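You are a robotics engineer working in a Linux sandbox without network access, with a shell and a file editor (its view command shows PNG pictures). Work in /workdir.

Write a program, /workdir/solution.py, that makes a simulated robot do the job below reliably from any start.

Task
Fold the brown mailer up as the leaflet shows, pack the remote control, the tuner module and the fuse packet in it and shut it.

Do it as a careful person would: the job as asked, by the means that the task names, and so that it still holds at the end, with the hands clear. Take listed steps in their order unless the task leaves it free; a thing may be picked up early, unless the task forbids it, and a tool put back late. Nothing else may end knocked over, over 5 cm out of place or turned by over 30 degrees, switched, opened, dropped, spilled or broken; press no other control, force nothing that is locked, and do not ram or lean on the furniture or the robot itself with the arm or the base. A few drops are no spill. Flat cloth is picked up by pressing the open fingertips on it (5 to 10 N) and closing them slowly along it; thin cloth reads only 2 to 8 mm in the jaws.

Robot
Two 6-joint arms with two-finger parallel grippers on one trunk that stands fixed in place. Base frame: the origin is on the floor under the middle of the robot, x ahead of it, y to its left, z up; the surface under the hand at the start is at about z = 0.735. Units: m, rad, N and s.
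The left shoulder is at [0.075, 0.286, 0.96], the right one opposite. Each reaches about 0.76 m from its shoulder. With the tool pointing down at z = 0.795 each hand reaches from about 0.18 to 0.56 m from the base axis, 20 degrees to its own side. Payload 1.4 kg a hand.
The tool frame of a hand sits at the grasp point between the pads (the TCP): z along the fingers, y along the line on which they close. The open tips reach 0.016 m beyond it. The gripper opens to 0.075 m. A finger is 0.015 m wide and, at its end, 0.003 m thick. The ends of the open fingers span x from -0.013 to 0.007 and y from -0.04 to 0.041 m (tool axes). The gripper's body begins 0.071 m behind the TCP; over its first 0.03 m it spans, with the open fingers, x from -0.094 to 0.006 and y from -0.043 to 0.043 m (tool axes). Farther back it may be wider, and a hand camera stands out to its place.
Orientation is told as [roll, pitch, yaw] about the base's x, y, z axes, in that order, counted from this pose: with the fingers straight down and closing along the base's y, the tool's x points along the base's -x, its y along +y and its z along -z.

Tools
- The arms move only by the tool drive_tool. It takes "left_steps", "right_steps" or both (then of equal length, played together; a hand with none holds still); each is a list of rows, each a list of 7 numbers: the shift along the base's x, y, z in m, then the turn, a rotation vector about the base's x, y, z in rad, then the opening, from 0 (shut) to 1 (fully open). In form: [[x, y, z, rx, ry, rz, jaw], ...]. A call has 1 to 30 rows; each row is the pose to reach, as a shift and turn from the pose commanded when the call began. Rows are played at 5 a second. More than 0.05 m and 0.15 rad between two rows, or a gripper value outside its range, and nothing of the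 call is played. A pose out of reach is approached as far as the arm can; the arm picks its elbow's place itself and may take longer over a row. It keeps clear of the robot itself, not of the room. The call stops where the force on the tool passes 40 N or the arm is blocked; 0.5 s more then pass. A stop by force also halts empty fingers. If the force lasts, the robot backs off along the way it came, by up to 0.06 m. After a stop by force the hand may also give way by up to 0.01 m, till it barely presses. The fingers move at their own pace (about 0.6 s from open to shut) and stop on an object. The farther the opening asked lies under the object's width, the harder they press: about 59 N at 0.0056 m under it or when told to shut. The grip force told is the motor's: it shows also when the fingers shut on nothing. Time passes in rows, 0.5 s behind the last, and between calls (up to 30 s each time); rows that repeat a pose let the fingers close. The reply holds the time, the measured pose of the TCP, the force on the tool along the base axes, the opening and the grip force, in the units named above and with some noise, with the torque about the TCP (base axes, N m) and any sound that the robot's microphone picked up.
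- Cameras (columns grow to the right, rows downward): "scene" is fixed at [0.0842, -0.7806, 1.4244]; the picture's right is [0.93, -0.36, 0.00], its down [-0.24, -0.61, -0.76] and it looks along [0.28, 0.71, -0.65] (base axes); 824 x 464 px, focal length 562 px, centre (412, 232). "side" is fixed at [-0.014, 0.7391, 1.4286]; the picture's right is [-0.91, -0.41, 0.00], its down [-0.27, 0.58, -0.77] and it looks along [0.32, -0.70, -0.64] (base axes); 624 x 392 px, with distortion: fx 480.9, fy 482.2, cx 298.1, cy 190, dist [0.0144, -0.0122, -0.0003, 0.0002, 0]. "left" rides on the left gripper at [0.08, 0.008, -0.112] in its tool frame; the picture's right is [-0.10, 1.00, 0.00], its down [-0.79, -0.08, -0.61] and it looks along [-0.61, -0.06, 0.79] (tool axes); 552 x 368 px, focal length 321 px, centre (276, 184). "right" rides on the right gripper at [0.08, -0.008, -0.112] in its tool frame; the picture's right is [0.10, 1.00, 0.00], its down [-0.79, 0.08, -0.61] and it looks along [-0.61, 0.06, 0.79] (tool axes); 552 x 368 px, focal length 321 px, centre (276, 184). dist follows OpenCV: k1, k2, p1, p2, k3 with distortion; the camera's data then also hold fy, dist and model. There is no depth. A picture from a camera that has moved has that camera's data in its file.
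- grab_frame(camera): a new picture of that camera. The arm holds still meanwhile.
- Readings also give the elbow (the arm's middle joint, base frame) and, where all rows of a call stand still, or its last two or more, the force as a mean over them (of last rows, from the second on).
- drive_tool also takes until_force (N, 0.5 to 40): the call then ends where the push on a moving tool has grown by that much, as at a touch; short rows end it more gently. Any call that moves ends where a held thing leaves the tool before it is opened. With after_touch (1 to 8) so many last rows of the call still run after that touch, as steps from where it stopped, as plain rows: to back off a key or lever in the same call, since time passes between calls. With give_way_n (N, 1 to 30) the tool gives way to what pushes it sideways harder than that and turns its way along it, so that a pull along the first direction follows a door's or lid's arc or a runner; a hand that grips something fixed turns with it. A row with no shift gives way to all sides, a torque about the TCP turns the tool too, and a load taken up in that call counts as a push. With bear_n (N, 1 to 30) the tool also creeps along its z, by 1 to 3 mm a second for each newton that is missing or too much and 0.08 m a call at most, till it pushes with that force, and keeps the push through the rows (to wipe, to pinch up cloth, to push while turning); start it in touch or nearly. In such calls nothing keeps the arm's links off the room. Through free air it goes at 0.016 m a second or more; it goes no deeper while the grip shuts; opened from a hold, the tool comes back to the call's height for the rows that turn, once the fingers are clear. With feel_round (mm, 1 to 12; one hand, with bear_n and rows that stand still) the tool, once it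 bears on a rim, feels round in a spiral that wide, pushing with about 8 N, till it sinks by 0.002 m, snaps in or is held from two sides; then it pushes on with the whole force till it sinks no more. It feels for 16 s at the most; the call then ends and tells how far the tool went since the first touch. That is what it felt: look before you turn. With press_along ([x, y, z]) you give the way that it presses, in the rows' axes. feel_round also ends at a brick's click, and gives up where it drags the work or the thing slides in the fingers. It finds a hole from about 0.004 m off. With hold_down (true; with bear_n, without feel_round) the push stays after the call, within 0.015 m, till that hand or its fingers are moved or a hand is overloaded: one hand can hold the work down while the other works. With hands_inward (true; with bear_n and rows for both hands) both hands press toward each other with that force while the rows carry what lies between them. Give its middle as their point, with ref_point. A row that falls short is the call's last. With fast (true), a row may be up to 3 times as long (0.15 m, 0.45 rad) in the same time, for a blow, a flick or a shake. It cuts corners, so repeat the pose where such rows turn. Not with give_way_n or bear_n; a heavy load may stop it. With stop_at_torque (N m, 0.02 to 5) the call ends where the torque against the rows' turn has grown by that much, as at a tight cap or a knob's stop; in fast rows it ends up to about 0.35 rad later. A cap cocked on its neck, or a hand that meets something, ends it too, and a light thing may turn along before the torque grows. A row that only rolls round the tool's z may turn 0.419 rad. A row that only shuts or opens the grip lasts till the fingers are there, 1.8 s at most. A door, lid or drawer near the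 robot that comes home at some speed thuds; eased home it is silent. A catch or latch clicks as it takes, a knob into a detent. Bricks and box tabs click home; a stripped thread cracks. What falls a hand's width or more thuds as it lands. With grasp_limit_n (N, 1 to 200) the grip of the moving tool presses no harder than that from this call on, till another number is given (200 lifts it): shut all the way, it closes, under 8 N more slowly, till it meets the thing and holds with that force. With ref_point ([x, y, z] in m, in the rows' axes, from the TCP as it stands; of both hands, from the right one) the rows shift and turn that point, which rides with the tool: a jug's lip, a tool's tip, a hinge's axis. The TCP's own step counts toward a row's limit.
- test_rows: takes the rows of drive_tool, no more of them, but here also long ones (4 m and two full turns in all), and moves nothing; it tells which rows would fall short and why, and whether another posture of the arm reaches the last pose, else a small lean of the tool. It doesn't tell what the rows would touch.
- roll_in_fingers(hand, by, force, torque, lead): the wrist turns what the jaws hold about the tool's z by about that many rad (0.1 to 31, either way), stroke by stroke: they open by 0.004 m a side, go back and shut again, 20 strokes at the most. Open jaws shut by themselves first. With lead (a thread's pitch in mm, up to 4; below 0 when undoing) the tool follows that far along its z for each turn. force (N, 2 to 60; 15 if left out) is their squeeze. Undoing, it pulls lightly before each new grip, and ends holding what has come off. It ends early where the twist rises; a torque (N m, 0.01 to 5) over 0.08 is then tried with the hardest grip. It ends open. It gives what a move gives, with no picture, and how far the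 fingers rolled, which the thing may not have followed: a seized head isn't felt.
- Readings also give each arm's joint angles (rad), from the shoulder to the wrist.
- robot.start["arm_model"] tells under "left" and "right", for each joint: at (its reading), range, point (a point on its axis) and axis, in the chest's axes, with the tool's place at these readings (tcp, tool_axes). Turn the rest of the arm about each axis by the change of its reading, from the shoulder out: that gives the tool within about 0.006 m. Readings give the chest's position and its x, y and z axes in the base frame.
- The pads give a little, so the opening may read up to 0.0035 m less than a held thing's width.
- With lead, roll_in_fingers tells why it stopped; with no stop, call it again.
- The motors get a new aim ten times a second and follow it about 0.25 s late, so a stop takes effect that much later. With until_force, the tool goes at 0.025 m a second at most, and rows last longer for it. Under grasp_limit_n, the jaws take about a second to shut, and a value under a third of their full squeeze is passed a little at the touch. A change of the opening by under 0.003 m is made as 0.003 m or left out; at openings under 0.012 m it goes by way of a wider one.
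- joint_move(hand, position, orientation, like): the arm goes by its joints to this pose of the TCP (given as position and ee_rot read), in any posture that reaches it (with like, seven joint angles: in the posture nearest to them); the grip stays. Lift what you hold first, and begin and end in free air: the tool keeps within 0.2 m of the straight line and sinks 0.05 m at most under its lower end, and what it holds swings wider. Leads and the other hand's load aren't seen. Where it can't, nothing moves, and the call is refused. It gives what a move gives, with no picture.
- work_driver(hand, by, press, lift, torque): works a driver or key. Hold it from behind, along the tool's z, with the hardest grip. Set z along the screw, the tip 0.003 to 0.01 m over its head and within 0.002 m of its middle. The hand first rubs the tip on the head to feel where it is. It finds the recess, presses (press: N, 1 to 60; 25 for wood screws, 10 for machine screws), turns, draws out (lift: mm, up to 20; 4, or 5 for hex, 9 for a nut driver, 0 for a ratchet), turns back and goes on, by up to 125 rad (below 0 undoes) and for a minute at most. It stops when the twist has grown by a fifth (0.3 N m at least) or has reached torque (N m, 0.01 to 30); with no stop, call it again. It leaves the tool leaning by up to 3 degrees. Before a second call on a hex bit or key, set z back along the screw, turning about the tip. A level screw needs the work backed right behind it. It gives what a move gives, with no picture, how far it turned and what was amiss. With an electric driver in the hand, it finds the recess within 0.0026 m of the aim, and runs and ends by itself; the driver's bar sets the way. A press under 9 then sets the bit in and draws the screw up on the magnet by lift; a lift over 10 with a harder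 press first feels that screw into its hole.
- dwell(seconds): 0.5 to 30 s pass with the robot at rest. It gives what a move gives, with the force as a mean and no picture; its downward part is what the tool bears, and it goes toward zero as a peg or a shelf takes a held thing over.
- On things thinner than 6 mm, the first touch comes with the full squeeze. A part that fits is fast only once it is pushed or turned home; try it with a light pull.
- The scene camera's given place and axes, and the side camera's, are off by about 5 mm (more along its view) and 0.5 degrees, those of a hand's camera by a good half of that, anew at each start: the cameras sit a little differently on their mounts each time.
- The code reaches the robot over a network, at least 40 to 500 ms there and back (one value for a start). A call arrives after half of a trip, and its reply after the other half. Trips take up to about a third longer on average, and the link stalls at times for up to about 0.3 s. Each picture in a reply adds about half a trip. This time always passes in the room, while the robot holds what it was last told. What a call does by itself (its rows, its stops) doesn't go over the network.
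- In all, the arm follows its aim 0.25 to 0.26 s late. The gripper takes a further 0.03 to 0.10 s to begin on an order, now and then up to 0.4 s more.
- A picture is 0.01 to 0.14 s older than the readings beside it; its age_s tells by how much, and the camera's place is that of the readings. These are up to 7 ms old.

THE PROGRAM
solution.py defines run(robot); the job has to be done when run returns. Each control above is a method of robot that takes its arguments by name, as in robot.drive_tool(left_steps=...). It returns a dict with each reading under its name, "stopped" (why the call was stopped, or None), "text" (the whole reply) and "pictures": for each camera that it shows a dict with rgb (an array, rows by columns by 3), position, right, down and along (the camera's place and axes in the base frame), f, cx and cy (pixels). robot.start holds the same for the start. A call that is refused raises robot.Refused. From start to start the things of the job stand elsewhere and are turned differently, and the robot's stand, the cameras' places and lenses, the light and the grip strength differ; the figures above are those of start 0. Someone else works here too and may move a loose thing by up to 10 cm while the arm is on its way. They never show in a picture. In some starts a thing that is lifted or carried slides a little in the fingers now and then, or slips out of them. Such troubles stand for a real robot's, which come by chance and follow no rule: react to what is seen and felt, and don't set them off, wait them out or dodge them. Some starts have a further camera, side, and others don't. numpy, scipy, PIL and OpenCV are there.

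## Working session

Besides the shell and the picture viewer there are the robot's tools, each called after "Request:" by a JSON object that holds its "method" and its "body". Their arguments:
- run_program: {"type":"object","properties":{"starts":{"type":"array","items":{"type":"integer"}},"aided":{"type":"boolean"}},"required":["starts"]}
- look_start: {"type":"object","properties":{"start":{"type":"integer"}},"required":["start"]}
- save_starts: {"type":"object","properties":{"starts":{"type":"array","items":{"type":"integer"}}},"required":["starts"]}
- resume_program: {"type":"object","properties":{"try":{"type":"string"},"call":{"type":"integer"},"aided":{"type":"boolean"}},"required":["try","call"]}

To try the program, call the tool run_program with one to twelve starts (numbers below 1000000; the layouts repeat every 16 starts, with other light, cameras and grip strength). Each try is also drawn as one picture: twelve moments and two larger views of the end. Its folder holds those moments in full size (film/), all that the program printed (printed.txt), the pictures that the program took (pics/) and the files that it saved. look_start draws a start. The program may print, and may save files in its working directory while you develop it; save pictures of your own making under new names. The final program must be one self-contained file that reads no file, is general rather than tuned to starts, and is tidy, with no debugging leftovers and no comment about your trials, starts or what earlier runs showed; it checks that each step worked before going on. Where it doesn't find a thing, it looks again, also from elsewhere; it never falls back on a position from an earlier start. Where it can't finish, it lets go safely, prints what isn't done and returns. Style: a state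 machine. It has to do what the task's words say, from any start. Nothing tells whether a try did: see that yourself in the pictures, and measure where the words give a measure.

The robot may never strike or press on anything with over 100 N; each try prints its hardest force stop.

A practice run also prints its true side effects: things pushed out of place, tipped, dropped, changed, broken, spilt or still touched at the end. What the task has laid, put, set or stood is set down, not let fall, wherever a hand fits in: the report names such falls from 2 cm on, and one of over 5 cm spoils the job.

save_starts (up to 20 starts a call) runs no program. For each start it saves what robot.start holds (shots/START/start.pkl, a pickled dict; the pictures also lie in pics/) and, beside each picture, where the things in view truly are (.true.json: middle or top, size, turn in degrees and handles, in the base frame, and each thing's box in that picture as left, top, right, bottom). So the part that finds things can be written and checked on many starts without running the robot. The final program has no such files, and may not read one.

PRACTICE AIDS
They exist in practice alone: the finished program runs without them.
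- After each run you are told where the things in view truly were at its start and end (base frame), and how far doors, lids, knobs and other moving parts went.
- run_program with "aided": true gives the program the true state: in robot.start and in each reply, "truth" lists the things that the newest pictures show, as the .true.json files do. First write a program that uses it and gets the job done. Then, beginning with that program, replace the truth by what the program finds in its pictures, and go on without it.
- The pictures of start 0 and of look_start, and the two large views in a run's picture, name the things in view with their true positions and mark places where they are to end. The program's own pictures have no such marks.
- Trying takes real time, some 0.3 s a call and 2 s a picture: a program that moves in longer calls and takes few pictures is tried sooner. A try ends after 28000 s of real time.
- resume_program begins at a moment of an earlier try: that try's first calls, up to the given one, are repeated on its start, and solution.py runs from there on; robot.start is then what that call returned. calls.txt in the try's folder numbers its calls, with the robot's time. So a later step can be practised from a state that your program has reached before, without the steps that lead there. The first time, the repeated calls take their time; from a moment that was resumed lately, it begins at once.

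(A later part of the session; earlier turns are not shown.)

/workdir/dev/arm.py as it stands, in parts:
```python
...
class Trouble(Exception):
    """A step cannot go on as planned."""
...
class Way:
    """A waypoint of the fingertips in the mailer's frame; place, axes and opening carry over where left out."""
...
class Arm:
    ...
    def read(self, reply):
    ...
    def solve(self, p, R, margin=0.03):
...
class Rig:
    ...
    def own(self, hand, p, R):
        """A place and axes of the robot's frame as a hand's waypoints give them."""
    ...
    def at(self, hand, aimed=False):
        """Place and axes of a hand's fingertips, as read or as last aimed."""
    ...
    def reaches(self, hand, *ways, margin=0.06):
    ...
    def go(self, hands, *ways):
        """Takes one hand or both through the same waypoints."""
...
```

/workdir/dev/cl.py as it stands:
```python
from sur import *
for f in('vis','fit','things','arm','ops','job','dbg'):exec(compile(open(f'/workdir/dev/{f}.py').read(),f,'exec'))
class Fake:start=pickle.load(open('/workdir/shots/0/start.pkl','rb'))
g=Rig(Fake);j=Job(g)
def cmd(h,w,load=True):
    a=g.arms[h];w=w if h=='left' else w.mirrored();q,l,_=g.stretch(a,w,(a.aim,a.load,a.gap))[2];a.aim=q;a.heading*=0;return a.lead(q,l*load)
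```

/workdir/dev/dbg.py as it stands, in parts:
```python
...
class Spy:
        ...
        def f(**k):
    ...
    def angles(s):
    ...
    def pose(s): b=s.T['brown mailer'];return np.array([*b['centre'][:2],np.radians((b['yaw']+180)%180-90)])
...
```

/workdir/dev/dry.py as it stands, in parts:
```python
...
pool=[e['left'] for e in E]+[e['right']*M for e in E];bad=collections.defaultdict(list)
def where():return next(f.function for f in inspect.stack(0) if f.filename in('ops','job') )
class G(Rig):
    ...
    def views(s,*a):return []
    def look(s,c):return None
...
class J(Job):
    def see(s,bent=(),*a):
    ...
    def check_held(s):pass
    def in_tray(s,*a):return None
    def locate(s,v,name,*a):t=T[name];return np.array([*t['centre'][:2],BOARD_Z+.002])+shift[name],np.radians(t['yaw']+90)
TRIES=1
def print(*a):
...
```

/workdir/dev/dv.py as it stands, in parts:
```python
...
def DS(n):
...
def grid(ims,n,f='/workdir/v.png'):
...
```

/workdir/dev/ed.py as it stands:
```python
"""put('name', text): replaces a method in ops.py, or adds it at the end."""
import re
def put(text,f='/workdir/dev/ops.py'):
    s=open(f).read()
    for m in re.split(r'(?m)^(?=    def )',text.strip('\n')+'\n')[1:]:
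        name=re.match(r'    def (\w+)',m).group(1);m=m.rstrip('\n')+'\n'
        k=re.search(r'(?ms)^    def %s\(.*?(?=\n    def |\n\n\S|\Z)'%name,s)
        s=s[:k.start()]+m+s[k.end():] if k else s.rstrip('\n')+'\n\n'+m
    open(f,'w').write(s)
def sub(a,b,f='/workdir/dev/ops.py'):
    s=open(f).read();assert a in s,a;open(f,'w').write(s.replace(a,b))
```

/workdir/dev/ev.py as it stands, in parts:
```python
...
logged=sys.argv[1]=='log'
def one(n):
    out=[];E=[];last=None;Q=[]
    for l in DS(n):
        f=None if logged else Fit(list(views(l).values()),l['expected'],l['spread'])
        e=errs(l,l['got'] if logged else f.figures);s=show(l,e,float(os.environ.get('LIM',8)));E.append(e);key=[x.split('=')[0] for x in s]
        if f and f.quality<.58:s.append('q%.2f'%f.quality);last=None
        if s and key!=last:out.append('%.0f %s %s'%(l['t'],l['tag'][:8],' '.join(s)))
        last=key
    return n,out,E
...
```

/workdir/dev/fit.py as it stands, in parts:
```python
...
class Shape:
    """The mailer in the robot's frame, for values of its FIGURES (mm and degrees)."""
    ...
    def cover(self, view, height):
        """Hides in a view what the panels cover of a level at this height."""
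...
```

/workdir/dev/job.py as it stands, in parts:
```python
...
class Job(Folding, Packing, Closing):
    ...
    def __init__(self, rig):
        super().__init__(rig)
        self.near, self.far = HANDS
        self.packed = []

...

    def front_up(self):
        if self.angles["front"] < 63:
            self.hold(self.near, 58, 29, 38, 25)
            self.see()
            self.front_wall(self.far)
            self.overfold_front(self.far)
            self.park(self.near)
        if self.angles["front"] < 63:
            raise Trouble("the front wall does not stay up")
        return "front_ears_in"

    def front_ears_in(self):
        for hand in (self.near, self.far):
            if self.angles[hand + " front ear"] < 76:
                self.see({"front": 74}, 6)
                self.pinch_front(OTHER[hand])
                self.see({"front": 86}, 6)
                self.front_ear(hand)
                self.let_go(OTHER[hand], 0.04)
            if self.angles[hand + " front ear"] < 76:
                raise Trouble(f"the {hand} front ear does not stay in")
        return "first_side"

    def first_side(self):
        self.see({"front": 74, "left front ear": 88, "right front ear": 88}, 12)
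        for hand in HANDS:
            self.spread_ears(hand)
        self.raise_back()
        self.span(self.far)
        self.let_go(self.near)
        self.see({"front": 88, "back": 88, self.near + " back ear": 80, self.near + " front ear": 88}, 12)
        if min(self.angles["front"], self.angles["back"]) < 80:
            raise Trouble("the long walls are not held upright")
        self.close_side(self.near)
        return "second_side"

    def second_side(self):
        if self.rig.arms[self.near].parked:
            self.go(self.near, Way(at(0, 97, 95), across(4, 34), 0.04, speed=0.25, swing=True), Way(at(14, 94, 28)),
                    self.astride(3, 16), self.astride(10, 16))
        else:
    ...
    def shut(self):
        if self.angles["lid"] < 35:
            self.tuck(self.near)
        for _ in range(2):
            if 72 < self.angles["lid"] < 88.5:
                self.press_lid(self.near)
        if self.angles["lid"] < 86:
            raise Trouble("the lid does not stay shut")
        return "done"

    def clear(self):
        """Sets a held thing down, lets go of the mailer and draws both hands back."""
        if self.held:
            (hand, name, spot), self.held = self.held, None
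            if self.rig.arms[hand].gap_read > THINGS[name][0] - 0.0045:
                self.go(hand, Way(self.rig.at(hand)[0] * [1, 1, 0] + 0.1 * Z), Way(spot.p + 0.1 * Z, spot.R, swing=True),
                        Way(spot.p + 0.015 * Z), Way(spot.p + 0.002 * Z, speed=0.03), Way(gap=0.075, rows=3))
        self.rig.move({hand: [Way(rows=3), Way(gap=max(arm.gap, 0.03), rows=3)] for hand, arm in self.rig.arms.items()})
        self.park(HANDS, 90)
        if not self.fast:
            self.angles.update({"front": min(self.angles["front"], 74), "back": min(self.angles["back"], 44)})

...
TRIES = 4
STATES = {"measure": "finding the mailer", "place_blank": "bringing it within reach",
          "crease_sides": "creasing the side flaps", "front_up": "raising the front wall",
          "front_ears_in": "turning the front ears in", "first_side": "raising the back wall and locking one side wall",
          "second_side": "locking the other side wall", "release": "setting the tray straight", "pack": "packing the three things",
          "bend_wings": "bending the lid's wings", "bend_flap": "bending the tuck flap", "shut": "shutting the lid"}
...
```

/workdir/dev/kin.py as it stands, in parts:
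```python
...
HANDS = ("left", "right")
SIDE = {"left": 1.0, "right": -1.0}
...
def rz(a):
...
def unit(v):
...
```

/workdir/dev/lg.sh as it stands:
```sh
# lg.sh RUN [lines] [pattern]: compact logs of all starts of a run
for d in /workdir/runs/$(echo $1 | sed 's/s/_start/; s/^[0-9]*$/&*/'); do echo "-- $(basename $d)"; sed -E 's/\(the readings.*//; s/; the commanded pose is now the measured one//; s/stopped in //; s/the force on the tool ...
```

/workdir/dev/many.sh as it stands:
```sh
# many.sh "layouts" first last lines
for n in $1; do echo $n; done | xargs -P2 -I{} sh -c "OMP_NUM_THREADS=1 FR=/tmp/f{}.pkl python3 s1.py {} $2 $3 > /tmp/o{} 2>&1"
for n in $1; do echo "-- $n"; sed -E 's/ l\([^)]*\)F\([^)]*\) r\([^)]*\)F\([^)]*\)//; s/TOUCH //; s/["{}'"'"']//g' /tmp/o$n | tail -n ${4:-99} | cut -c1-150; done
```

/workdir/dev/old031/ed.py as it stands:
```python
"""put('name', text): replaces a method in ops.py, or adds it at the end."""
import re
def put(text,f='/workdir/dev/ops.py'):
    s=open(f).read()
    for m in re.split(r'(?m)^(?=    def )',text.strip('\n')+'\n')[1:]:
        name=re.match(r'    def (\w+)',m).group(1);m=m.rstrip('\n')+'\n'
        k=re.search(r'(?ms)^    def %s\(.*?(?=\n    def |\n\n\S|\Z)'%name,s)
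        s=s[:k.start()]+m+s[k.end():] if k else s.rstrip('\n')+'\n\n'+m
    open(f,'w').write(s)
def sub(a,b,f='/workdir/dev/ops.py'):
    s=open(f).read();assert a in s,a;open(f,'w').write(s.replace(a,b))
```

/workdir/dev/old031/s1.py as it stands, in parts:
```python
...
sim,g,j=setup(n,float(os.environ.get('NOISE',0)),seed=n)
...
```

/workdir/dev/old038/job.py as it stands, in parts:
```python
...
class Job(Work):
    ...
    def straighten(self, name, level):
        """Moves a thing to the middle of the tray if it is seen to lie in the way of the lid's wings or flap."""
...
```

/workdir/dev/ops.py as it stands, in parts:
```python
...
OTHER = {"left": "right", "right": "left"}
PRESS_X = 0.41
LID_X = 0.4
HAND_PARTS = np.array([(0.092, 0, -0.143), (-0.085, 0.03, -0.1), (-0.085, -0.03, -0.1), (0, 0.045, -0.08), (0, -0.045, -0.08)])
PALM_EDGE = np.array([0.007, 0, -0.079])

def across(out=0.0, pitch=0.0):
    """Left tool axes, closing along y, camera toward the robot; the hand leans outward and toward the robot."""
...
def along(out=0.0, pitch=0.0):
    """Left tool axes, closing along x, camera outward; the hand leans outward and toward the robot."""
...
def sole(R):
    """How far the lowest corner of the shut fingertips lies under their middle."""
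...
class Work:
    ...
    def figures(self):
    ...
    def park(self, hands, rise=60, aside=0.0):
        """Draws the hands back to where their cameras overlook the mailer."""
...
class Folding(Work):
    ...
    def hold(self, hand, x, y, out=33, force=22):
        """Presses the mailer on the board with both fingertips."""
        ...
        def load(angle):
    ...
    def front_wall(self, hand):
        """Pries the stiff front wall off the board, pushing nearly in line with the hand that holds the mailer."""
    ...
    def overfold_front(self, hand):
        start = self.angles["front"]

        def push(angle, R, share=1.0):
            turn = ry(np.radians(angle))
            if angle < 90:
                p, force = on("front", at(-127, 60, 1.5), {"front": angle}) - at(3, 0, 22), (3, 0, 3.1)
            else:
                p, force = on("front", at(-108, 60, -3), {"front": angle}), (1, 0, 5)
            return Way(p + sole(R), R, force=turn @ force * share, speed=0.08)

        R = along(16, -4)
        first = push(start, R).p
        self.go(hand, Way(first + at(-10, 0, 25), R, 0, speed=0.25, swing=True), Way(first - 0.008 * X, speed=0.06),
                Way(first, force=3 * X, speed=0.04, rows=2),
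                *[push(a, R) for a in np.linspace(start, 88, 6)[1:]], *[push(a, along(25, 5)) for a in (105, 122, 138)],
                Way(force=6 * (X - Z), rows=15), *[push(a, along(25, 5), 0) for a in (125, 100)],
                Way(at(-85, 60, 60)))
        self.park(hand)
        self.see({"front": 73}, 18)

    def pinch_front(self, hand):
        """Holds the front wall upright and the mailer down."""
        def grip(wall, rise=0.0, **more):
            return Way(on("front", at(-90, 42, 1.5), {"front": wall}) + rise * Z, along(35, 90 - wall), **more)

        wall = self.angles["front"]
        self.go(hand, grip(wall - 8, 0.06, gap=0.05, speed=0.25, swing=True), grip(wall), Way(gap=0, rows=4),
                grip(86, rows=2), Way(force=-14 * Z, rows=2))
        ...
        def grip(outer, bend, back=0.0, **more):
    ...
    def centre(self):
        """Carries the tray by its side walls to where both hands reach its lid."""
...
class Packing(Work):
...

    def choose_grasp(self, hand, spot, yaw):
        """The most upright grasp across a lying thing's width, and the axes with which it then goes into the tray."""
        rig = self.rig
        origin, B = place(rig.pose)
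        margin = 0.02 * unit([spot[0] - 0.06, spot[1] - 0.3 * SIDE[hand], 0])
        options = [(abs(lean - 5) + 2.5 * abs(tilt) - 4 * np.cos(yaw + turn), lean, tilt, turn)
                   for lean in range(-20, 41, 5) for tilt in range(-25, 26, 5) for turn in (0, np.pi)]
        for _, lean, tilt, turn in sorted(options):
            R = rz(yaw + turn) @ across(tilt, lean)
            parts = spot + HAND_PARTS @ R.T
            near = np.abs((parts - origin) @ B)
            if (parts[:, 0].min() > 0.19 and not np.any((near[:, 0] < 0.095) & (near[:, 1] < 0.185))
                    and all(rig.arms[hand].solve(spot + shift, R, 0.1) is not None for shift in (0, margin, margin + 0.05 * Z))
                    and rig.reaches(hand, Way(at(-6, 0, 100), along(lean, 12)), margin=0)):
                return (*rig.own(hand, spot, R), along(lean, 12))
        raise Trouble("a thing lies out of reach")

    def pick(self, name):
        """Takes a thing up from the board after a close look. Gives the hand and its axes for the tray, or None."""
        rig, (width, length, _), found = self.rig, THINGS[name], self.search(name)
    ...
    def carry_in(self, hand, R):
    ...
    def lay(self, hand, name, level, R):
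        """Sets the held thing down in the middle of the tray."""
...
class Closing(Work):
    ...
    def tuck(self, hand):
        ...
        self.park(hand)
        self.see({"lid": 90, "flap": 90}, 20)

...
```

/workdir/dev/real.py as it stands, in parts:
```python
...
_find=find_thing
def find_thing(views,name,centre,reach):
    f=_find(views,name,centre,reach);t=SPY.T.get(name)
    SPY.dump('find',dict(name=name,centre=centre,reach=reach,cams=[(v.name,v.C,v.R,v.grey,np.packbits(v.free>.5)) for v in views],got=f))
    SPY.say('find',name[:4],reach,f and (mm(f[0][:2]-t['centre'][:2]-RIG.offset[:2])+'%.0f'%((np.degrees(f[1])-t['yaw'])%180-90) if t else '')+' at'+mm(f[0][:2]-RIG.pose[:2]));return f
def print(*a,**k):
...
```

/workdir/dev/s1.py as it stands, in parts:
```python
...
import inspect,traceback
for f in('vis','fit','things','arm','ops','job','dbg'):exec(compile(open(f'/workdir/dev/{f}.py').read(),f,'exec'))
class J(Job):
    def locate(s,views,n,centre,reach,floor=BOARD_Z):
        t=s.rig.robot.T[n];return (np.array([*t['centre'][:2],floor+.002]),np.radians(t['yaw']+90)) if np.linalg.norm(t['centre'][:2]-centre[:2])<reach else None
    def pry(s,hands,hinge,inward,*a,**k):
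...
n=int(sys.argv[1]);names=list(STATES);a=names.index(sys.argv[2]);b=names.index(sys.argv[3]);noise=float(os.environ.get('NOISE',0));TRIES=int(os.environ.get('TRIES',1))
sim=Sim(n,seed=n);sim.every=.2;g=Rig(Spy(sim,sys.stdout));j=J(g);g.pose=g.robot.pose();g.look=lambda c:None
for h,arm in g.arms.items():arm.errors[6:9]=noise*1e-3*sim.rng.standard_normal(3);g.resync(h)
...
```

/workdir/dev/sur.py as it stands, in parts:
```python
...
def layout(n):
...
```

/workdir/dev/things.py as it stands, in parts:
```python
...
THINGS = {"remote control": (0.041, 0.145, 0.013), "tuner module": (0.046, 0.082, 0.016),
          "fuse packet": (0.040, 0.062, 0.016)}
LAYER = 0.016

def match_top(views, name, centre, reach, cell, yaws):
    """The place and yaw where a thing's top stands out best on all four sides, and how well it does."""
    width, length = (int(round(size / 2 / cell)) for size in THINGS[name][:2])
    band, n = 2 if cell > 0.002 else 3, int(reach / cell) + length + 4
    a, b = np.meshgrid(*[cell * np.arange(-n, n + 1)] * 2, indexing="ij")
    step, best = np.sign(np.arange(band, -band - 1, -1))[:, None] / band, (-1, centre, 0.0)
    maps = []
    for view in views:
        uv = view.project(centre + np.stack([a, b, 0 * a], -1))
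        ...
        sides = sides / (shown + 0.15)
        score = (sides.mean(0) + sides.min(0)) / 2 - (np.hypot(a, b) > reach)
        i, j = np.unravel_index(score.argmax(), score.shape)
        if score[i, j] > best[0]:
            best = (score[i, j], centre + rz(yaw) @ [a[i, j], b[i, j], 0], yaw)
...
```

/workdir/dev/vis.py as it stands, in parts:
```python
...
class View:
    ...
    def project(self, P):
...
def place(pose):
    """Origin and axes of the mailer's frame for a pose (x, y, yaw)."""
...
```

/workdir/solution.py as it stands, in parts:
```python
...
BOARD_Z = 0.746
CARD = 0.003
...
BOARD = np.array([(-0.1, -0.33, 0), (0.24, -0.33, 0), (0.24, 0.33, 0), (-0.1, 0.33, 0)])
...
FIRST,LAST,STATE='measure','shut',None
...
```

View /workdir/v.png

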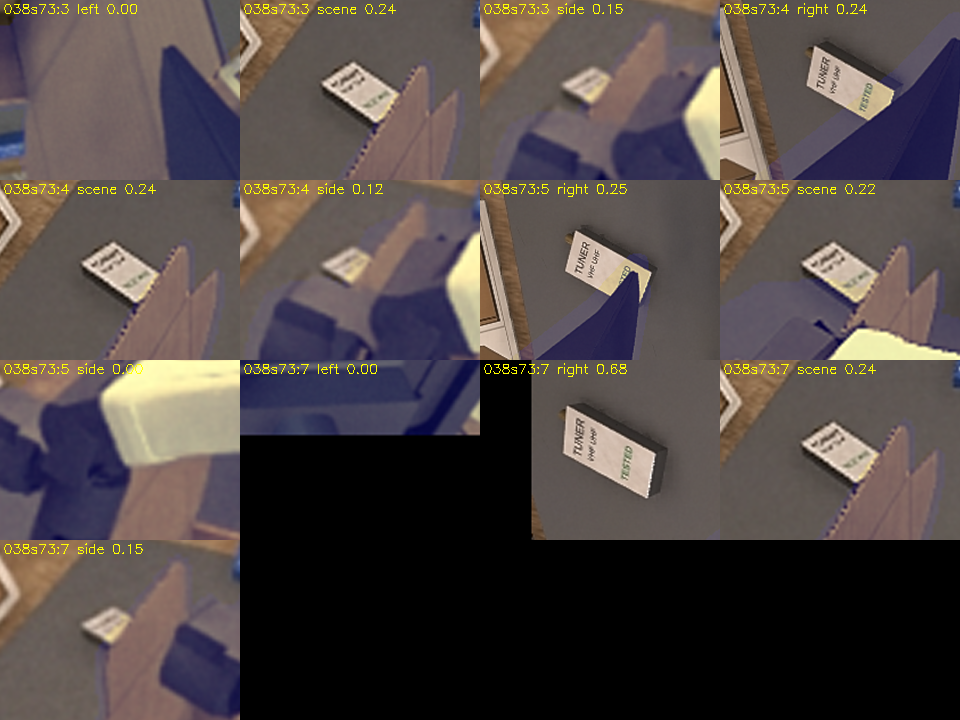

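```bash
cd /workdir/dev && sed -i 's/^def one(n):$/import dv;dv.match_top=match_top\ndef one(n):/' et.py; export OMP_NUM_THREADS=1 OPENBLAS_NUM_THREADS=1; python3 et.py 03; CAMS="sc le ri" python3 et.py 03; CAMS="sc le ri" python3 ev.py 03 | grep -v "first_si .fe=7[0-9]+[0-9]*$"
```

```text
r 1 24 [0.38 0.42 0.47]
r 0.2 24 [0.54 0.56 0.59]
r 0.1 22 [0.42 0.52 0.62]
t 1 31 [0.4  0.52 0.61] 52:5(0.31,223,16) 62:5(0.39,338,26)! 62:6(0.28,313,58) 73:3(0.30,334,60) 73:4(0.29,263,82) 73:5(0.29,267,78) 73:6(0.29,266,77) 77:3(0.29,380,82)
t 0.2 24 [0.46 0.6  0.66]
t 0.1 22 [0.45 0.47 0.62]
f 1 25 [0.41 0.44 0.53] 63:6(0.35,6,0) 67:6(0.43,16,82)! 68:6(0.34,4,1) 77:7(0.18,1041,52)
f 0.2 22 [0.56 0.57 0.59]
f 0.1 22 [0.4  0.43 0.54]
r 1 24 [0.37 0.38 0.45] 62:0(0.32,606,76) 62:2(0.30,549,12)
r 0.2 24 [0.54 0.56 0.59]
r 0.1 22 [0.42 0.5  0.62]
t 1 31 [0.45 0.51 0.59] 49:3(0.31,357,51) 51:3(0.33,307,79) 52:5(0.31,223,16) 56:3(0.31,304,24) 60:3(0.25,234,72) 61:3(0.50,20,0)! 62:5(0.39,338,26)! 62:6(0.28,296,64) 65:3(0.27,374,60) 68:3(0.28,282,25) 70:3(0.35,256,44) 73:3(0.30,334,60) 73:4(0.26,264,83) 73:5(0.27,422,83) 73:6(0.22,324,73) 77:3(0.29,380,82) 78:3(0.37,322,50)!
t 0.2 24 [0.46 0.6  0.66]
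t 0.1 22 [0.45 0.46 0.62]
f 1 25 [0.38 0.43 0.54] 51:6(0.12,11,43) 60:6(0.48,17,4)! 61:6(0.16,49,30) 62:10(0.44,17,3)! 63:6(0.38,26,21)! 67:6(0.44,23,88)! 68:6(0.41,25,1)! 70:6(0.29,1017,76) 71:6(0.34,2,2) 73:10(0.38,13,12)! 77:7(0.30,1006,56) 78:6(0.46,21,2)!
f 0.2 22 [0.56 0.57 0.59]
f 0.1 22 [0.38 0.43 0.54]
036s49 342 first_si lfe=89+11
036s54 316 raise_ba lfe=114-21
036s56 240 first_si rfe=77+20 | 577 crease_w rw=50+16
036s58 261 first_si rfe=78+15 | 314 lift_sid lfe=88+9
036s62 319 first_si rfe=80+16 | 734 crease_w lw=50+13
038s64 375 first_si front=90-9 lfe=87+9 | 392 lift_sid lfe=87+9
038s69 377 lift_sid front=84+8
038s70 364 lift_sid lfe=88+8
038s74 217 work front=76-11 | 250 work front=81-27 | 284 work front=83-29
837 looks; angles off >4,>8,>15: [np.int64(321), np.int64(35), np.int64(19)] pose rms [0.8  0.92 0.39]
```

```bash
cd /workdir/dev && CAMS="sc le ri" python3 - <<'EOF'
import sys;sys.argv=['','zzz']
src=open('et.py').read().split("if ':' in sys.argv")[0];exec(src)
ims=[]
for a in '036s62:5 036s62:0 038s78:3 038s73:3 038s73:4 038s77:7 036s52:5 038s70:3'.split():
    n,i=a.split(':');l=pickle.load(open(f'/tmp/d3/{n}.pkl','rb'))[int(i)];V=tviews(l);find_thing(list(V.values()),l['name'],l['centre'],l['reach']);s,p,y=LAST
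    print(a,l['name'],round(s,2),((p[:2]-l['pose'][:2])*1e3).round())
    c=max(V,key=lambda c:_m([V[c]],l['name'],p,.01,.001,[y])[0]);v=V[c]
    im=v.rgb[...,::-1].copy();im[...,0]=np.where(v.free>0,im[...,0],im[...,0]//2+60);w,ln,_=THINGS[l['name']]
    cv2.polylines(im,[v.project(p+np.array([[w,ln,0],[-w,ln,0],[-w,-ln,0],[w,-ln,0]])[:,[1,0,2]]/2@rz(y).T).astype(np.int32)],True,(0,255,0));uv=v.project(p[None])[0];k=240/(v.f[0]*.4/np.linalg.norm(v.C-p))
    im=cv2.warpAffine(im,np.array([[k,0,120-k*uv[0]],[0,k,90-k*uv[1]]]),(240,180),flags=cv2.INTER_AREA);cv2.putText(im,f'{a} {c}',(3,13),0,.45,(0,255,255),1);ims.append(im)
grid(ims,4)
EOF
```

```text
036s62:5 tuner module 0.39 [  2. -20.]
036s62:0 remote control 0.32 [-535.   39.]
038s78:3 tuner module 0.37 [  9. -21.]
038s73:3 tuner module 0.3 [ 4. 15.]
038s73:4 tuner module 0.26 [347. -31.]
038s77:7 fuse packet 0.3 [125. 635.]
036s52:5 tuner module 0.31 [ 18. -24.]
038s70:3 tuner module 0.35 [ 21. -21.]
```

View /workdir/v.png

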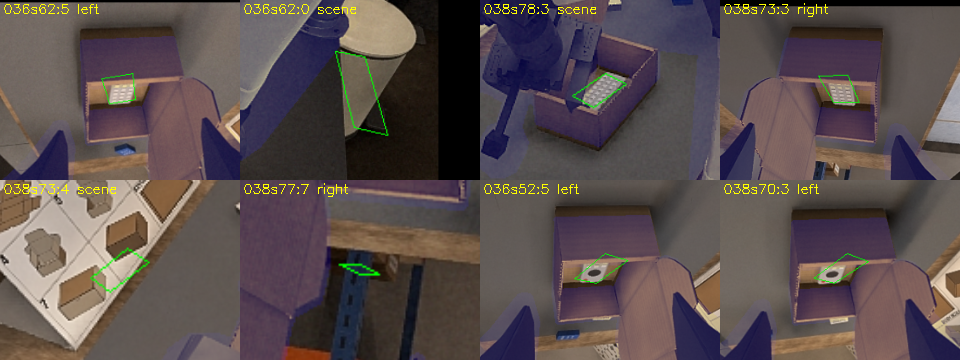

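```bash
cd /workdir/dev && for s in 52 58 62; do sh lg.sh 036s$s 99 'find|TROUBLE' | cut -c1-120; done; python3 - <<'EOF'
import pickle,glob,numpy as np
for f in sorted(glob.glob('/tmp/d3/*.pkl')):
    L=pickle.load(open(f,'rb'));last={}
    for l in L:
        if l['reach']<.1:continue
        p,y=l['true'];n=l['name']
        if n in last and np.linalg.norm(p-last[n][0])>.004:print(f[-10:-4],n,round(l['t']),(last[n][0]*1e3).round(),((p-last[n][0])*1e3).round(),round(np.degrees(y-last[n][1])))
        last[n]=p,y
EOF
SH=1 python3 dry.py 3 1 | grep -iE "pick|reach|carry|choose"
```

```text
-- 036_start52
466 find remo 0.68 (-3,-3)-0 at(4,386)
478 find remo 0.13 (-7,0)-0 at(0,389)
485 TROUBLE packing the three things: the remote control is not squarely in the jaws ['pack', 'pick', 'check_held']
501 find remo 0.68 (-2,-3)0 at(3,387)
513 find remo 0.13 (-6,0)0 at(-2,390)
542 find remo 0.07 (0,-5)2 at(6,2)
542 find tune 0.68 None
550 find tune 0.68 (-8,-0)1 at(70,-239)
561 find tune 0.13 (-2,2)-1 at(77,-237)
599 find tune 0.07 (-1,0)-2 at(4,-0)
599 find fuse 0.68 (0,11)-2 at(2,-396)
612 find fuse 0.13 (-5,-3)-1 at(-2,-409)
637 find fuse 0.07 (-0,2)2 at(6,-3)
-- 036_start58
391 find remo 0.68 (-1,-0)0 at(72,375)
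397 find remo 0.13 (-4,-0)0 at(70,375)
418 find remo 0.07 (0,-0)-0 at(5,1)
418 find tune 0.68 (4,4)0 at(227,-346)
425 find tune 0.13 (8,1)0 at(232,-349)
429 TROUBLE packing the three things: the tuner module is not squarely in the jaws ['pack', 'pick', 'check_held']
438 find tune 0.68 (5,3)0 at(266,-374)
445 find tune 0.13 (10,1)0 at(271,-376)
465 find tune 0.07 (0,3)1 at(4,-5)
465 find fuse 0.68 (0,3)-0 at(19,-385)
472 find fuse 0.13 (0,0)1 at(19,-388)
492 find fuse 0.07 (0,-0)-1 at(6,-4)
-- 036_start62
507 find remo 0.68 (-1,-3)-0 at(-28,368)
516 find remo 0.13 (-3,2)-0 at(-31,373)
530 TROUBLE packing the three things: the remote control is not squarely in the jaws ['pack', 'carry_in', 'check_held']
542 find remo 0.68 (0,-3)-0 at(-14,210)
550 find remo 0.13 (-3,-1)-0 at(-18,211)
572 find remo 0.07 (-1,-4)1 at(6,0)
572 find tune 0.68 (-185,283)-26 at(3,-20)
580 find tune 0.68 None
584 find tune 0.68 (-8,1)1 at(180,-302)
596 find tune 0.13 (-5,2)-0 at(182,-301)
622 find tune 0.07 (-2,-9)0 at(3,-7)
622 find fuse 0.68 (-0,9)3 at(58,-370)
635 find fuse 0.13 (-5,-1)0 at(54,-380)
660 find fuse 0.07 (-1,-3)-5 at(5,-4)
036s58 tuner module 438 [ 627. -372.  754.] [ 37. -27.   0.] -4
036s62 remote control 542 [370. 347. 754.] [  13. -158.    0.] -87
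038s69 tuner module 517 [ 600. -351.  754.] [-79.  54.   0.] 8
('carry_in', 'limit J4') {6: 1}
```

```bash
cd /workdir/dev && python3 - <<'EOF'
from ed import *
D='/workdir/dev/'
T=D+'things.py'
sub('''def match_top(views, name, centre, reach, cell, yaws):''','''def match_top(views, name, centre, reach, cell, yaws, barred=()):''',T)
sub('int(reach / cell) + length + 4','int(np.hypot(*reach) / cell) + length + 4',T)
sub('''        score = (sides.mean(0) + sides.min(0)) / 2 - (np.hypot(a, b) > reach)
        i, j = np.unravel_index(score.argmax(), score.shape)
''','''        score = (sides.mean(0) + sides.min(0)) / 2 + cv2.warpAffine(allowed, turn, a.shape) - 1
        i, j = np.unravel_index(score.argmax(), score.shape)
''',T)
sub('''    maps = []
''','''    maps, allowed = [], np.float32((np.abs(a) <= reach[0]) & (np.abs(b) <= reach[1]))
    for spot, radius in barred:
        allowed[np.hypot(centre[0] + a - spot[0], centre[1] + b - spot[1]) < radius] = 0
''',T)
s=open(T).read();i=s.index('def find_thing')
open(T,'w').write(s[:i]+'''def find_thing(views, name, centre, reach, least=0.37, barred=()):
    """The middle of a thing's top and its yaw, or None; reach is along x and y, barred lists spots with a radius."""
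    _, spot, yaw = match_top(views, name, centre, reach, 0.003, np.radians(np.arange(0, 180, 7.5)), barred)
    yaws = yaw + np.radians(np.arange(-7.5, 8, 1.5))
    score, spot, yaw = match_top(views, name, spot, (0.008, 0.008), 0.001, yaws)
    return (spot, yaw) if score > least else None
''')
put('''
    def locate(self, views, name, centre, reach, floor=BOARD_Z, **limits):
        """Where a thing lies on a floor of this height and its yaw, or None."""
        top, shape = floor + THINGS[name][2], Shape(self.figures())
        for view in views:
            shape.cover(view, top)
        found = find_thing(views, name, np.append(centre[:2], top), np.broadcast_to(reach, 2), **limits)
        return found and (np.append(found[0][:2], floor + 0.002), found[1])

    def in_tray(self, name, level):
        return self.locate(self.rig.views(), name, self.rig.pose, (0.04, 0.07), BOARD_Z + CARD + LAYER * level)

    def search(self, name):
        """Yields likely places of a thing on the board, as the hands' cameras see it from one lookout after another."""
        barred = [(self.rig.pose, 0.085)]
        for i, (lookout, gap) in enumerate(LOOKOUTS):
            if lookout is not None:
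                self.go(HANDS, Way(lookout, along(-12, 14), gap, speed=0.25, swing=True))
            found = self.locate(self.rig.views(HANDS), name, self.rig.board.mean(0), (0.27, 0.56),
                                least=0.34 - 0.025 * i, barred=barred)
            if found:
                yield found
                barred.append((found[0], 0.03))

    def look_closely(self, hand, name, found):
        """Checks the place of a thing from just above it; gives the place as it is seen there, or None."""
        rig, length = self.rig, THINGS[name][1]
        for _ in range(3):
            spot, grasp = found[0], self.choose_grasp(hand, *found)
            if not grasp:
                return None
            p, R, _ = grasp
            above, aside = p - 0.07 * R[:, 2] + 0.005 * Z, unit(R[:, 0] * (1, 1, 0))
            ways = [Way(above + shift * aside, R, 0.075, speed=0.25, swing=True) for shift in (length / 2 - 0.04, 0, -0.02)]
            self.go(hand, next((way for way in ways if rig.reaches(hand, way)), ways[1]))
            found = self.locate([rig.look(hand)], name, spot, 0.11) or self.locate(rig.views([hand]), name, spot, 0.13)
            if not found or np.linalg.norm(found[0] - spot) < 0.016:
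                break
        return found

    def pick(self, name):
        """Takes a thing up from the board. Gives the hand and its axes for the tray, or None if it is not there."""
        for found in self.search(name):
            hand = "left" if found[0][1] > self.rig.pose[1] else "right"
            self.park(OTHER[hand], 0)
            self.go(hand, Way(at(-30, 290, 150), speed=0.25))
            found = self.look_closely(hand, name, found)
            grasp = found and self.choose_grasp(hand, *found)
            if grasp:
                (p, R, over_tray), width = grasp, THINGS[name][0]
                p = p + sole(R) + abs(R[2, 1]) * width / 2 * Z
                self.go(hand, Way(p + 0.04 * Z, R, swing=True), Way(p + 0.015 * Z), Way(p, speed=0.04),
                        Way(gap=width - 0.007, rows=3), Way(rows=2), Way(p + 0.02 * Z, speed=0.06))
                self.held = (hand, name, Way(p, R))
                self.check_held()
                return hand, over_tray
            self.park(hand, 40)
        return None
''')
sub('''PALM_EDGE =''','''LOOKOUTS = ((None, None), ((-0.05, 0.39, 0.205), 0.075), ((-0.12, 0.33, 0.205), 0), ((0.04, 0.32, 0.19), 0.075),
            ((-0.04, 0.52, 0.19), 0.075), ((-0.12, 0.33, 0.205), 0.075), ((0.03, 0.42, 0.19), 0))
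PALM_EDGE =''')
sub('''        self.park(hand)
        self.see({"front": 73}, 18)
''','''        for aside in (25, 75):
            self.park(hand, 60, at(aside, 0, 0))
            self.see({"front": 76}, 16)
            if self.angles["front"] > 63:
                return
''')
sub('''        wall = self.angles["front"]
        self.go(hand, grip(wall - 8''','''        wall = max(self.angles["front"], 66)
        self.go(hand, grip(wall - 8''')
sub('self.see({"lid": 90, "flap": 90}, 20)','self.see(dict.fromkeys(LID, 90), 20)')
sub('PRESS_X =','LID = ("lid", "flap", "left wing", "right wing")\nPRESS_X =')
J=D+'job.py'
put('''
    def front_up(self):
        for least in (63, 63, 50):
            if self.angles["front"] > least:
                return "front_ears_in"
            self.hold(self.near, 58, 29, 38, 25)
            self.see()
            self.front_wall(self.far)
            self.overfold_front(self.far)
            self.park(self.near)
        raise Trouble("the front wall does not stay up")

    def pack(self):
        """Packs the next thing on top of those before it."""
        level, name = self.packed, list(THINGS)[self.packed]
        grasp = self.pick(name)
        if grasp:
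            self.carry_in(*grasp)
            self.lay(grasp[0], name, level, grasp[1])
        else:
            self.park(HANDS, 0)
            if name not in self.carried or not self.in_tray(name, level):
                raise Trouble(f"the {name} is not found within reach")
        self.straighten(name, level)
        self.packed += 1
        return "pack" if self.packed < len(THINGS) else "bend_wings"

    def work(self, state="measure"):
        """Runs the states, each again after a trouble; gives the state that could not be finished, or "done"."""
        troubles = 0
        while state != "done" and troubles < TRIES:
            try:
                if troubles:
                    self.clear(at(25 * (troubles - 1), 0, 0))
                    if state != "measure":
                        self.see(dict(self.angles), 12)
                state, troubles = getattr(self, state)(), 0
            except (Trouble, self.rig.robot.Refused) as trouble:
                print(f"{STATES[state]}: {trouble}")
                troubles += 1
        return state
''',J)
sub('self.packed = []','self.packed = 0',J)
sub('def clear(self):','def clear(self, aside=0.0):',J)
sub('self.park(HANDS, 90)','self.park(HANDS, 90, aside)',J)
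sub('self.see({"front": 86}, 6)','self.see({"front": 86}, 4)',J)
sub('''            raise Trouble("the lid does not stay shut")
''','''            raise Trouble("the lid does not stay shut")
        if min(self.angles[name] for name in LID) < 55:
            raise Trouble("the flap or a wing has stayed outside")
''',J)
R=D+'real.py'
sub('def find_thing(views,name,centre,reach):\n    f=_find(views,name,centre,reach);','def find_thing(views,name,centre,reach,**lim):\n    f=_find(views,name,centre,reach,**lim);',R)
sub('centre=centre,reach=reach,','centre=centre,reach=reach,lim=lim,',R)
sub("name[:4],reach,","name[:4],reach[1],",R)
sub("def locate(s,v,name,*a):","def locate(s,v,name,*a,**k):",D+'dry.py')
sub("def locate(s,views,n,centre,reach,floor=BOARD_Z):","def locate(s,views,n,centre,reach,floor=BOARD_Z,**k):",D+'s1.py')
sub("centre[:2])<reach else","centre[:2])<np.max(reach) else",D+'s1.py')
sub("g.look=lambda c:None","g.look=lambda c:None;g.board=BOARD+g.pose",D+'s1.py')
sub("        f=find_thing(list(tviews(l).values()),l['name'],l['centre'],l['reach']);","""        if 'lim' not in l:
            l['lim']={};r=l['reach'];l['reach']=np.array((.04,.07) if r<.1 else (r-.02,)*2)
            if r>.5:l.update(reach=(.27,.56),centre=np.append(DS(n)[0]['pose'][:2]+[.08,0],l['centre'][2]),lim=dict(least=.2,barred=[(l['pose'],.085)]))
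        f=find_thing(list(tviews(l).values()),l['name'],l['centre'],l['reach'],**l['lim']);l['reach']=l['reach'][1];""",D+'et.py')
EOF
tail -8 dry.py | cut -c1-250; grep -h "front_ears_in (" ../runs/038*/log.txt | grep -o "front=[0-9]*" | tr '\n' ' ';  export OMP_NUM_THREADS=1 OPENBLAS_NUM_THREADS=1; rm -f /tmp/d3/036s50.pkl; python3 et.py 03; CAMS="sc le ri" python3 et.py 03 | grep " 1 "
```

```text
  T=layout(n)
  for k in range(int(sys.argv[1])):
    g=G(Fake);g.begun=False;Fake.Refused=KeyError;j=J(g);g.pose=np.array([*T['brown mailer']['centre'][:2],0])+rng.standard_normal(3)*[.007,.007,.015]
    shift={t:np.append(rng.uniform(-.05,.05,2),0)*float(os.environ.get('SH',0)) for t in THINGS}
    for h,a in g.arms.items():a.errors=pool[rng.integers(20)]*(M if h=='right' else 1)
    j.park(HANDS,0);j.work('place_blank')
import builtins
for k,v in sorted(bad.items()):builtins.print(k,dict(collections.Counter(v)))
front=86 front=73 front=86 front=86 front=73 front=86 front=87 front=75 front=86 front=86 front=74 front=86 front=86 front=75 front=86 front=86 front=71 front=86 front=87 front=73 front=86 front=86 front=73 front=86 front=86 front=70 front=86 front=86 front=70 front=86 front=86 front=72 front=86 r 1 24 [0.39 0.42 0.47]
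r 0.2 24 [0.54 0.56 0.59]
r 0.1 22 [0.42 0.52 0.62]
t 1 31 [0.4  0.52 0.61] 52:5(0.26,837,10)! 62:5(0.23,415,7)! 62:6(0.25,6,24)! 73:3(0.26,265,84)! 73:4(0.29,265,84)! 73:5(0.29,267,78)! 73:6(0.29,266,78)! 77:3(0.29,16,24)!
t 0.2 24 [0.46 0.6  0.66]
t 0.1 22 [0.45 0.47 0.62]
f 1 25 [0.34 0.41 0.51] 67:6(0.43,15,82)! 77:7(0.16,43,32)
f 0.2 22 [0.56 0.57 0.59]
f 0.1 22 [0.4  0.43 0.54]
r 1 24 [0.37 0.38 0.45]
t 1 31 [0.45 0.51 0.59] 49:3(0.26,316,14)! 51:3(0.26,430,52)! 52:5(0.26,837,10)! 56:3(0.24,7,23)! 60:3(0.23,286,70)! 61:3(0.50,20,0)! 62:5(0.23,198,76)! 62:6(0.22,190,88)! 65:3(0.24,324,16)! 68:3(0.20,21,14)! 70:3(0.25,332,28)! 73:3(0.23,269,82)! 73:4(0.26,269,76)! 73:5(0.21,359,64)! 73:6(0.27,268,77)! 77:3(0.29,16,24)! 78:3(0.22,224,10)!
f 1 25 [0.34 0.39 0.46] 51:6(0.23,1000,38)! 60:6(0.48,18,4)! 61:6(0.16,48,30) 62:10(0.44,18,2)! 63:6(0.40,25,14)! 67:6(0.44,23,88)! 68:6(0.41,25,2)! 70:6(0.05,98,24) 77:7(0.16,43,32) 78:6(0.47,20,2)!
```

```bash
cd /workdir/dev && python3 - <<'EOF'
from ed import *
sub('(0.27, 0.56)','(0.245, 0.56)')
sub('''        raise Trouble("a thing lies out of reach")''','''        return None''')
EOF
cat > rg.py <<'EOF'
import sys;sys.argv=['','0','1']
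exec(open('dry.py').read())
import time
fails=[];N=0;tm=0
for n in range(16):
    T=layout(n)
    for k in range(6):
        g=G(Fake);j=J(g);g.pose=np.array([.4,np.clip(T['brown mailer']['centre'][1],-.02,.02),0])
        for h,a in g.arms.items():a.errors=pool[rng.integers(20)]*(M if h=='right' else 1)
        for name in THINGS:
            p,y=j.locate(None,name);a=rng.uniform(0,7);d=rng.uniform(.04,.1)*np.array([np.cos(a),np.sin(a),0]);p=p+d;N+=1;t=time.time()
            if not j.choose_grasp('left' if p[1]>0 else 'right',p,y+rng.normal()*.15):fails.append('%d%s(%.0f,%.0f,%.0f)'%(n,name[0],p[0]*1e3,p[1]*1e3,np.degrees(y)%180))
            tm=max(tm,time.time()-t)
builtins.print(N,len(fails),*fails,tm)
EOF
sed -i 's/    shift={t:/    g.board=BOARD+g.pose;shift={t:/' dry.py; python3 rg.py
```

```text
Traceback (most recent call last):
  File "/workdir/dev/rg.py", line 11, in <module>
    p,y=j.locate(None,name);a=rng.uniform(0,7);d=rng.uniform(.04,.1)*np.array([np.cos(a),np.sin(a),0]);p=p+d;N+=1;t=time.time()
        ~~~~~~~~^^^^^^^^^^^
  File "<string>", line 30, in locate
NameError: name 'shift' is not defined
```

```bash
cd /workdir/dev && sed -i 's/^fails=\[\];/shift=dict.fromkeys(THINGS,0);fails=[];/' rg.py; python3 rg.py
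```

```text
288 8 5t(657,-314,100) 5t(686,-315,100) 6f(177,-328,167) 6f(186,-352,167) 9t(695,-189,158) 9t(628,-181,158) 10t(717,-406,7) 15t(689,-238,113) 0.011826038360595703
```

```bash
cd /workdir/dev && python3 - <<'EOF'
from ed import *
put('''
    def choose_grasp(self, hand, spot, yaw):
        """The most upright grasp across a lying thing's width and the axes with which it goes into the tray, or None."""
        rig = self.rig
        origin, B = place(rig.pose)
        outward = unit([spot[0] - 0.06, spot[1] - 0.3 * SIDE[hand], 0])
        options = [(abs(lean - 5) + 2.5 * abs(tilt) - 4 * np.cos(yaw + turn) - 5000 * spare, lean, tilt, turn, spare)
                   for lean in range(-25, 46, 5) for tilt in range(-30, 31, 5) for turn in (0, np.pi)
                   for spare in (0.02, 0.004)]
        for _, lean, tilt, turn, spare in sorted(options):
            R = rz(yaw + turn) @ across(tilt, lean)
            parts, beyond = spot + HAND_PARTS @ R.T, spot + spare * outward
            near = np.abs((parts - origin) @ B)
            if (parts[:, 0].min() > 0.17 + spare and not np.any((near[:, 0] < 0.095) & (near[:, 1] < 0.185))
                    and all(rig.arms[hand].solve(p, R, 0.1) is not None for p in (spot, beyond, beyond + 0.05 * Z))
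                    and rig.reaches(hand, Way(at(-6, 0, 100), along(lean, 12)), margin=0)):
                return (*rig.own(hand, spot, R), along(lean, 12))
        return None
''')
EOF
python3 rg.py; SH=1 python3 dry.py 2 5 | grep -v "'arms'\|'body'"; sh many.sh "8 1" pack pack
```

```text
288 3 6f(177,-328,167) 6f(186,-352,167) 9t(628,-181,158) 0.029458999633789062
('crease_flap', 'limit J4') {3: 1}
('crease_wings', 'limit J6') {2: 1, 14: 1}
-- 8
Traceback (most recent call last):
TypeError: list indices must be integers or slices, not list
-- 1
Traceback (most recent call last):
TypeError: list indices must be integers or slices, not list
```

```bash
cd /workdir/dev && PRE="j.packed=0" sh many.sh "8 1" release shut; PRE="g.fixed.pop('side',0)" python3 mk.py measure shut
```

```text
-- 8
339 release (404,-1,-0) 2 
363 lay (404,-1,-0) 2 
386 lay (404,-1,-0) 2 
414 lay (404,-1,-0) 2 
437 crease_wings (399,-0,-0) 1 lw=54 rw=53
450 flatten_wings (398,-1,-0) 0 lw=92 rw=92
468 crease_flap (397,0,-0) -1 flap=65
473 tuck (397,-0,-0) -1 lid=3 flap=131
486 tuck (396,0,-0) -0 lid=83 flap=95
496 press_lid (396,0,-0) -0 
505 press_lid (396,0,-0) -0 lid=87
END done
-- 1
335 release (407,-57,-0) -1 
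348 centre (399,-20,-0) 0 
371 lay (399,-20,-0) 0 
411 lay (399,-20,-0) 0 
436 lay (399,-20,-0) 0 
458 crease_wings (393,-20,-0) 0 lw=53 rw=54
472 flatten_wings (393,-19,-0) 0 lw=92 rw=91
489 crease_flap (392,-19,-0) 1 flap=65
494 tuck (392,-19,-0) 1 back=91 lid=3 flap=132
508 tuck (389,-20,-0) 0 back=88 lid=83 flap=95
517 press_lid (389,-20,-0) 0 
527 press_lid (389,-20,-0) 0 lid=86
END done
```

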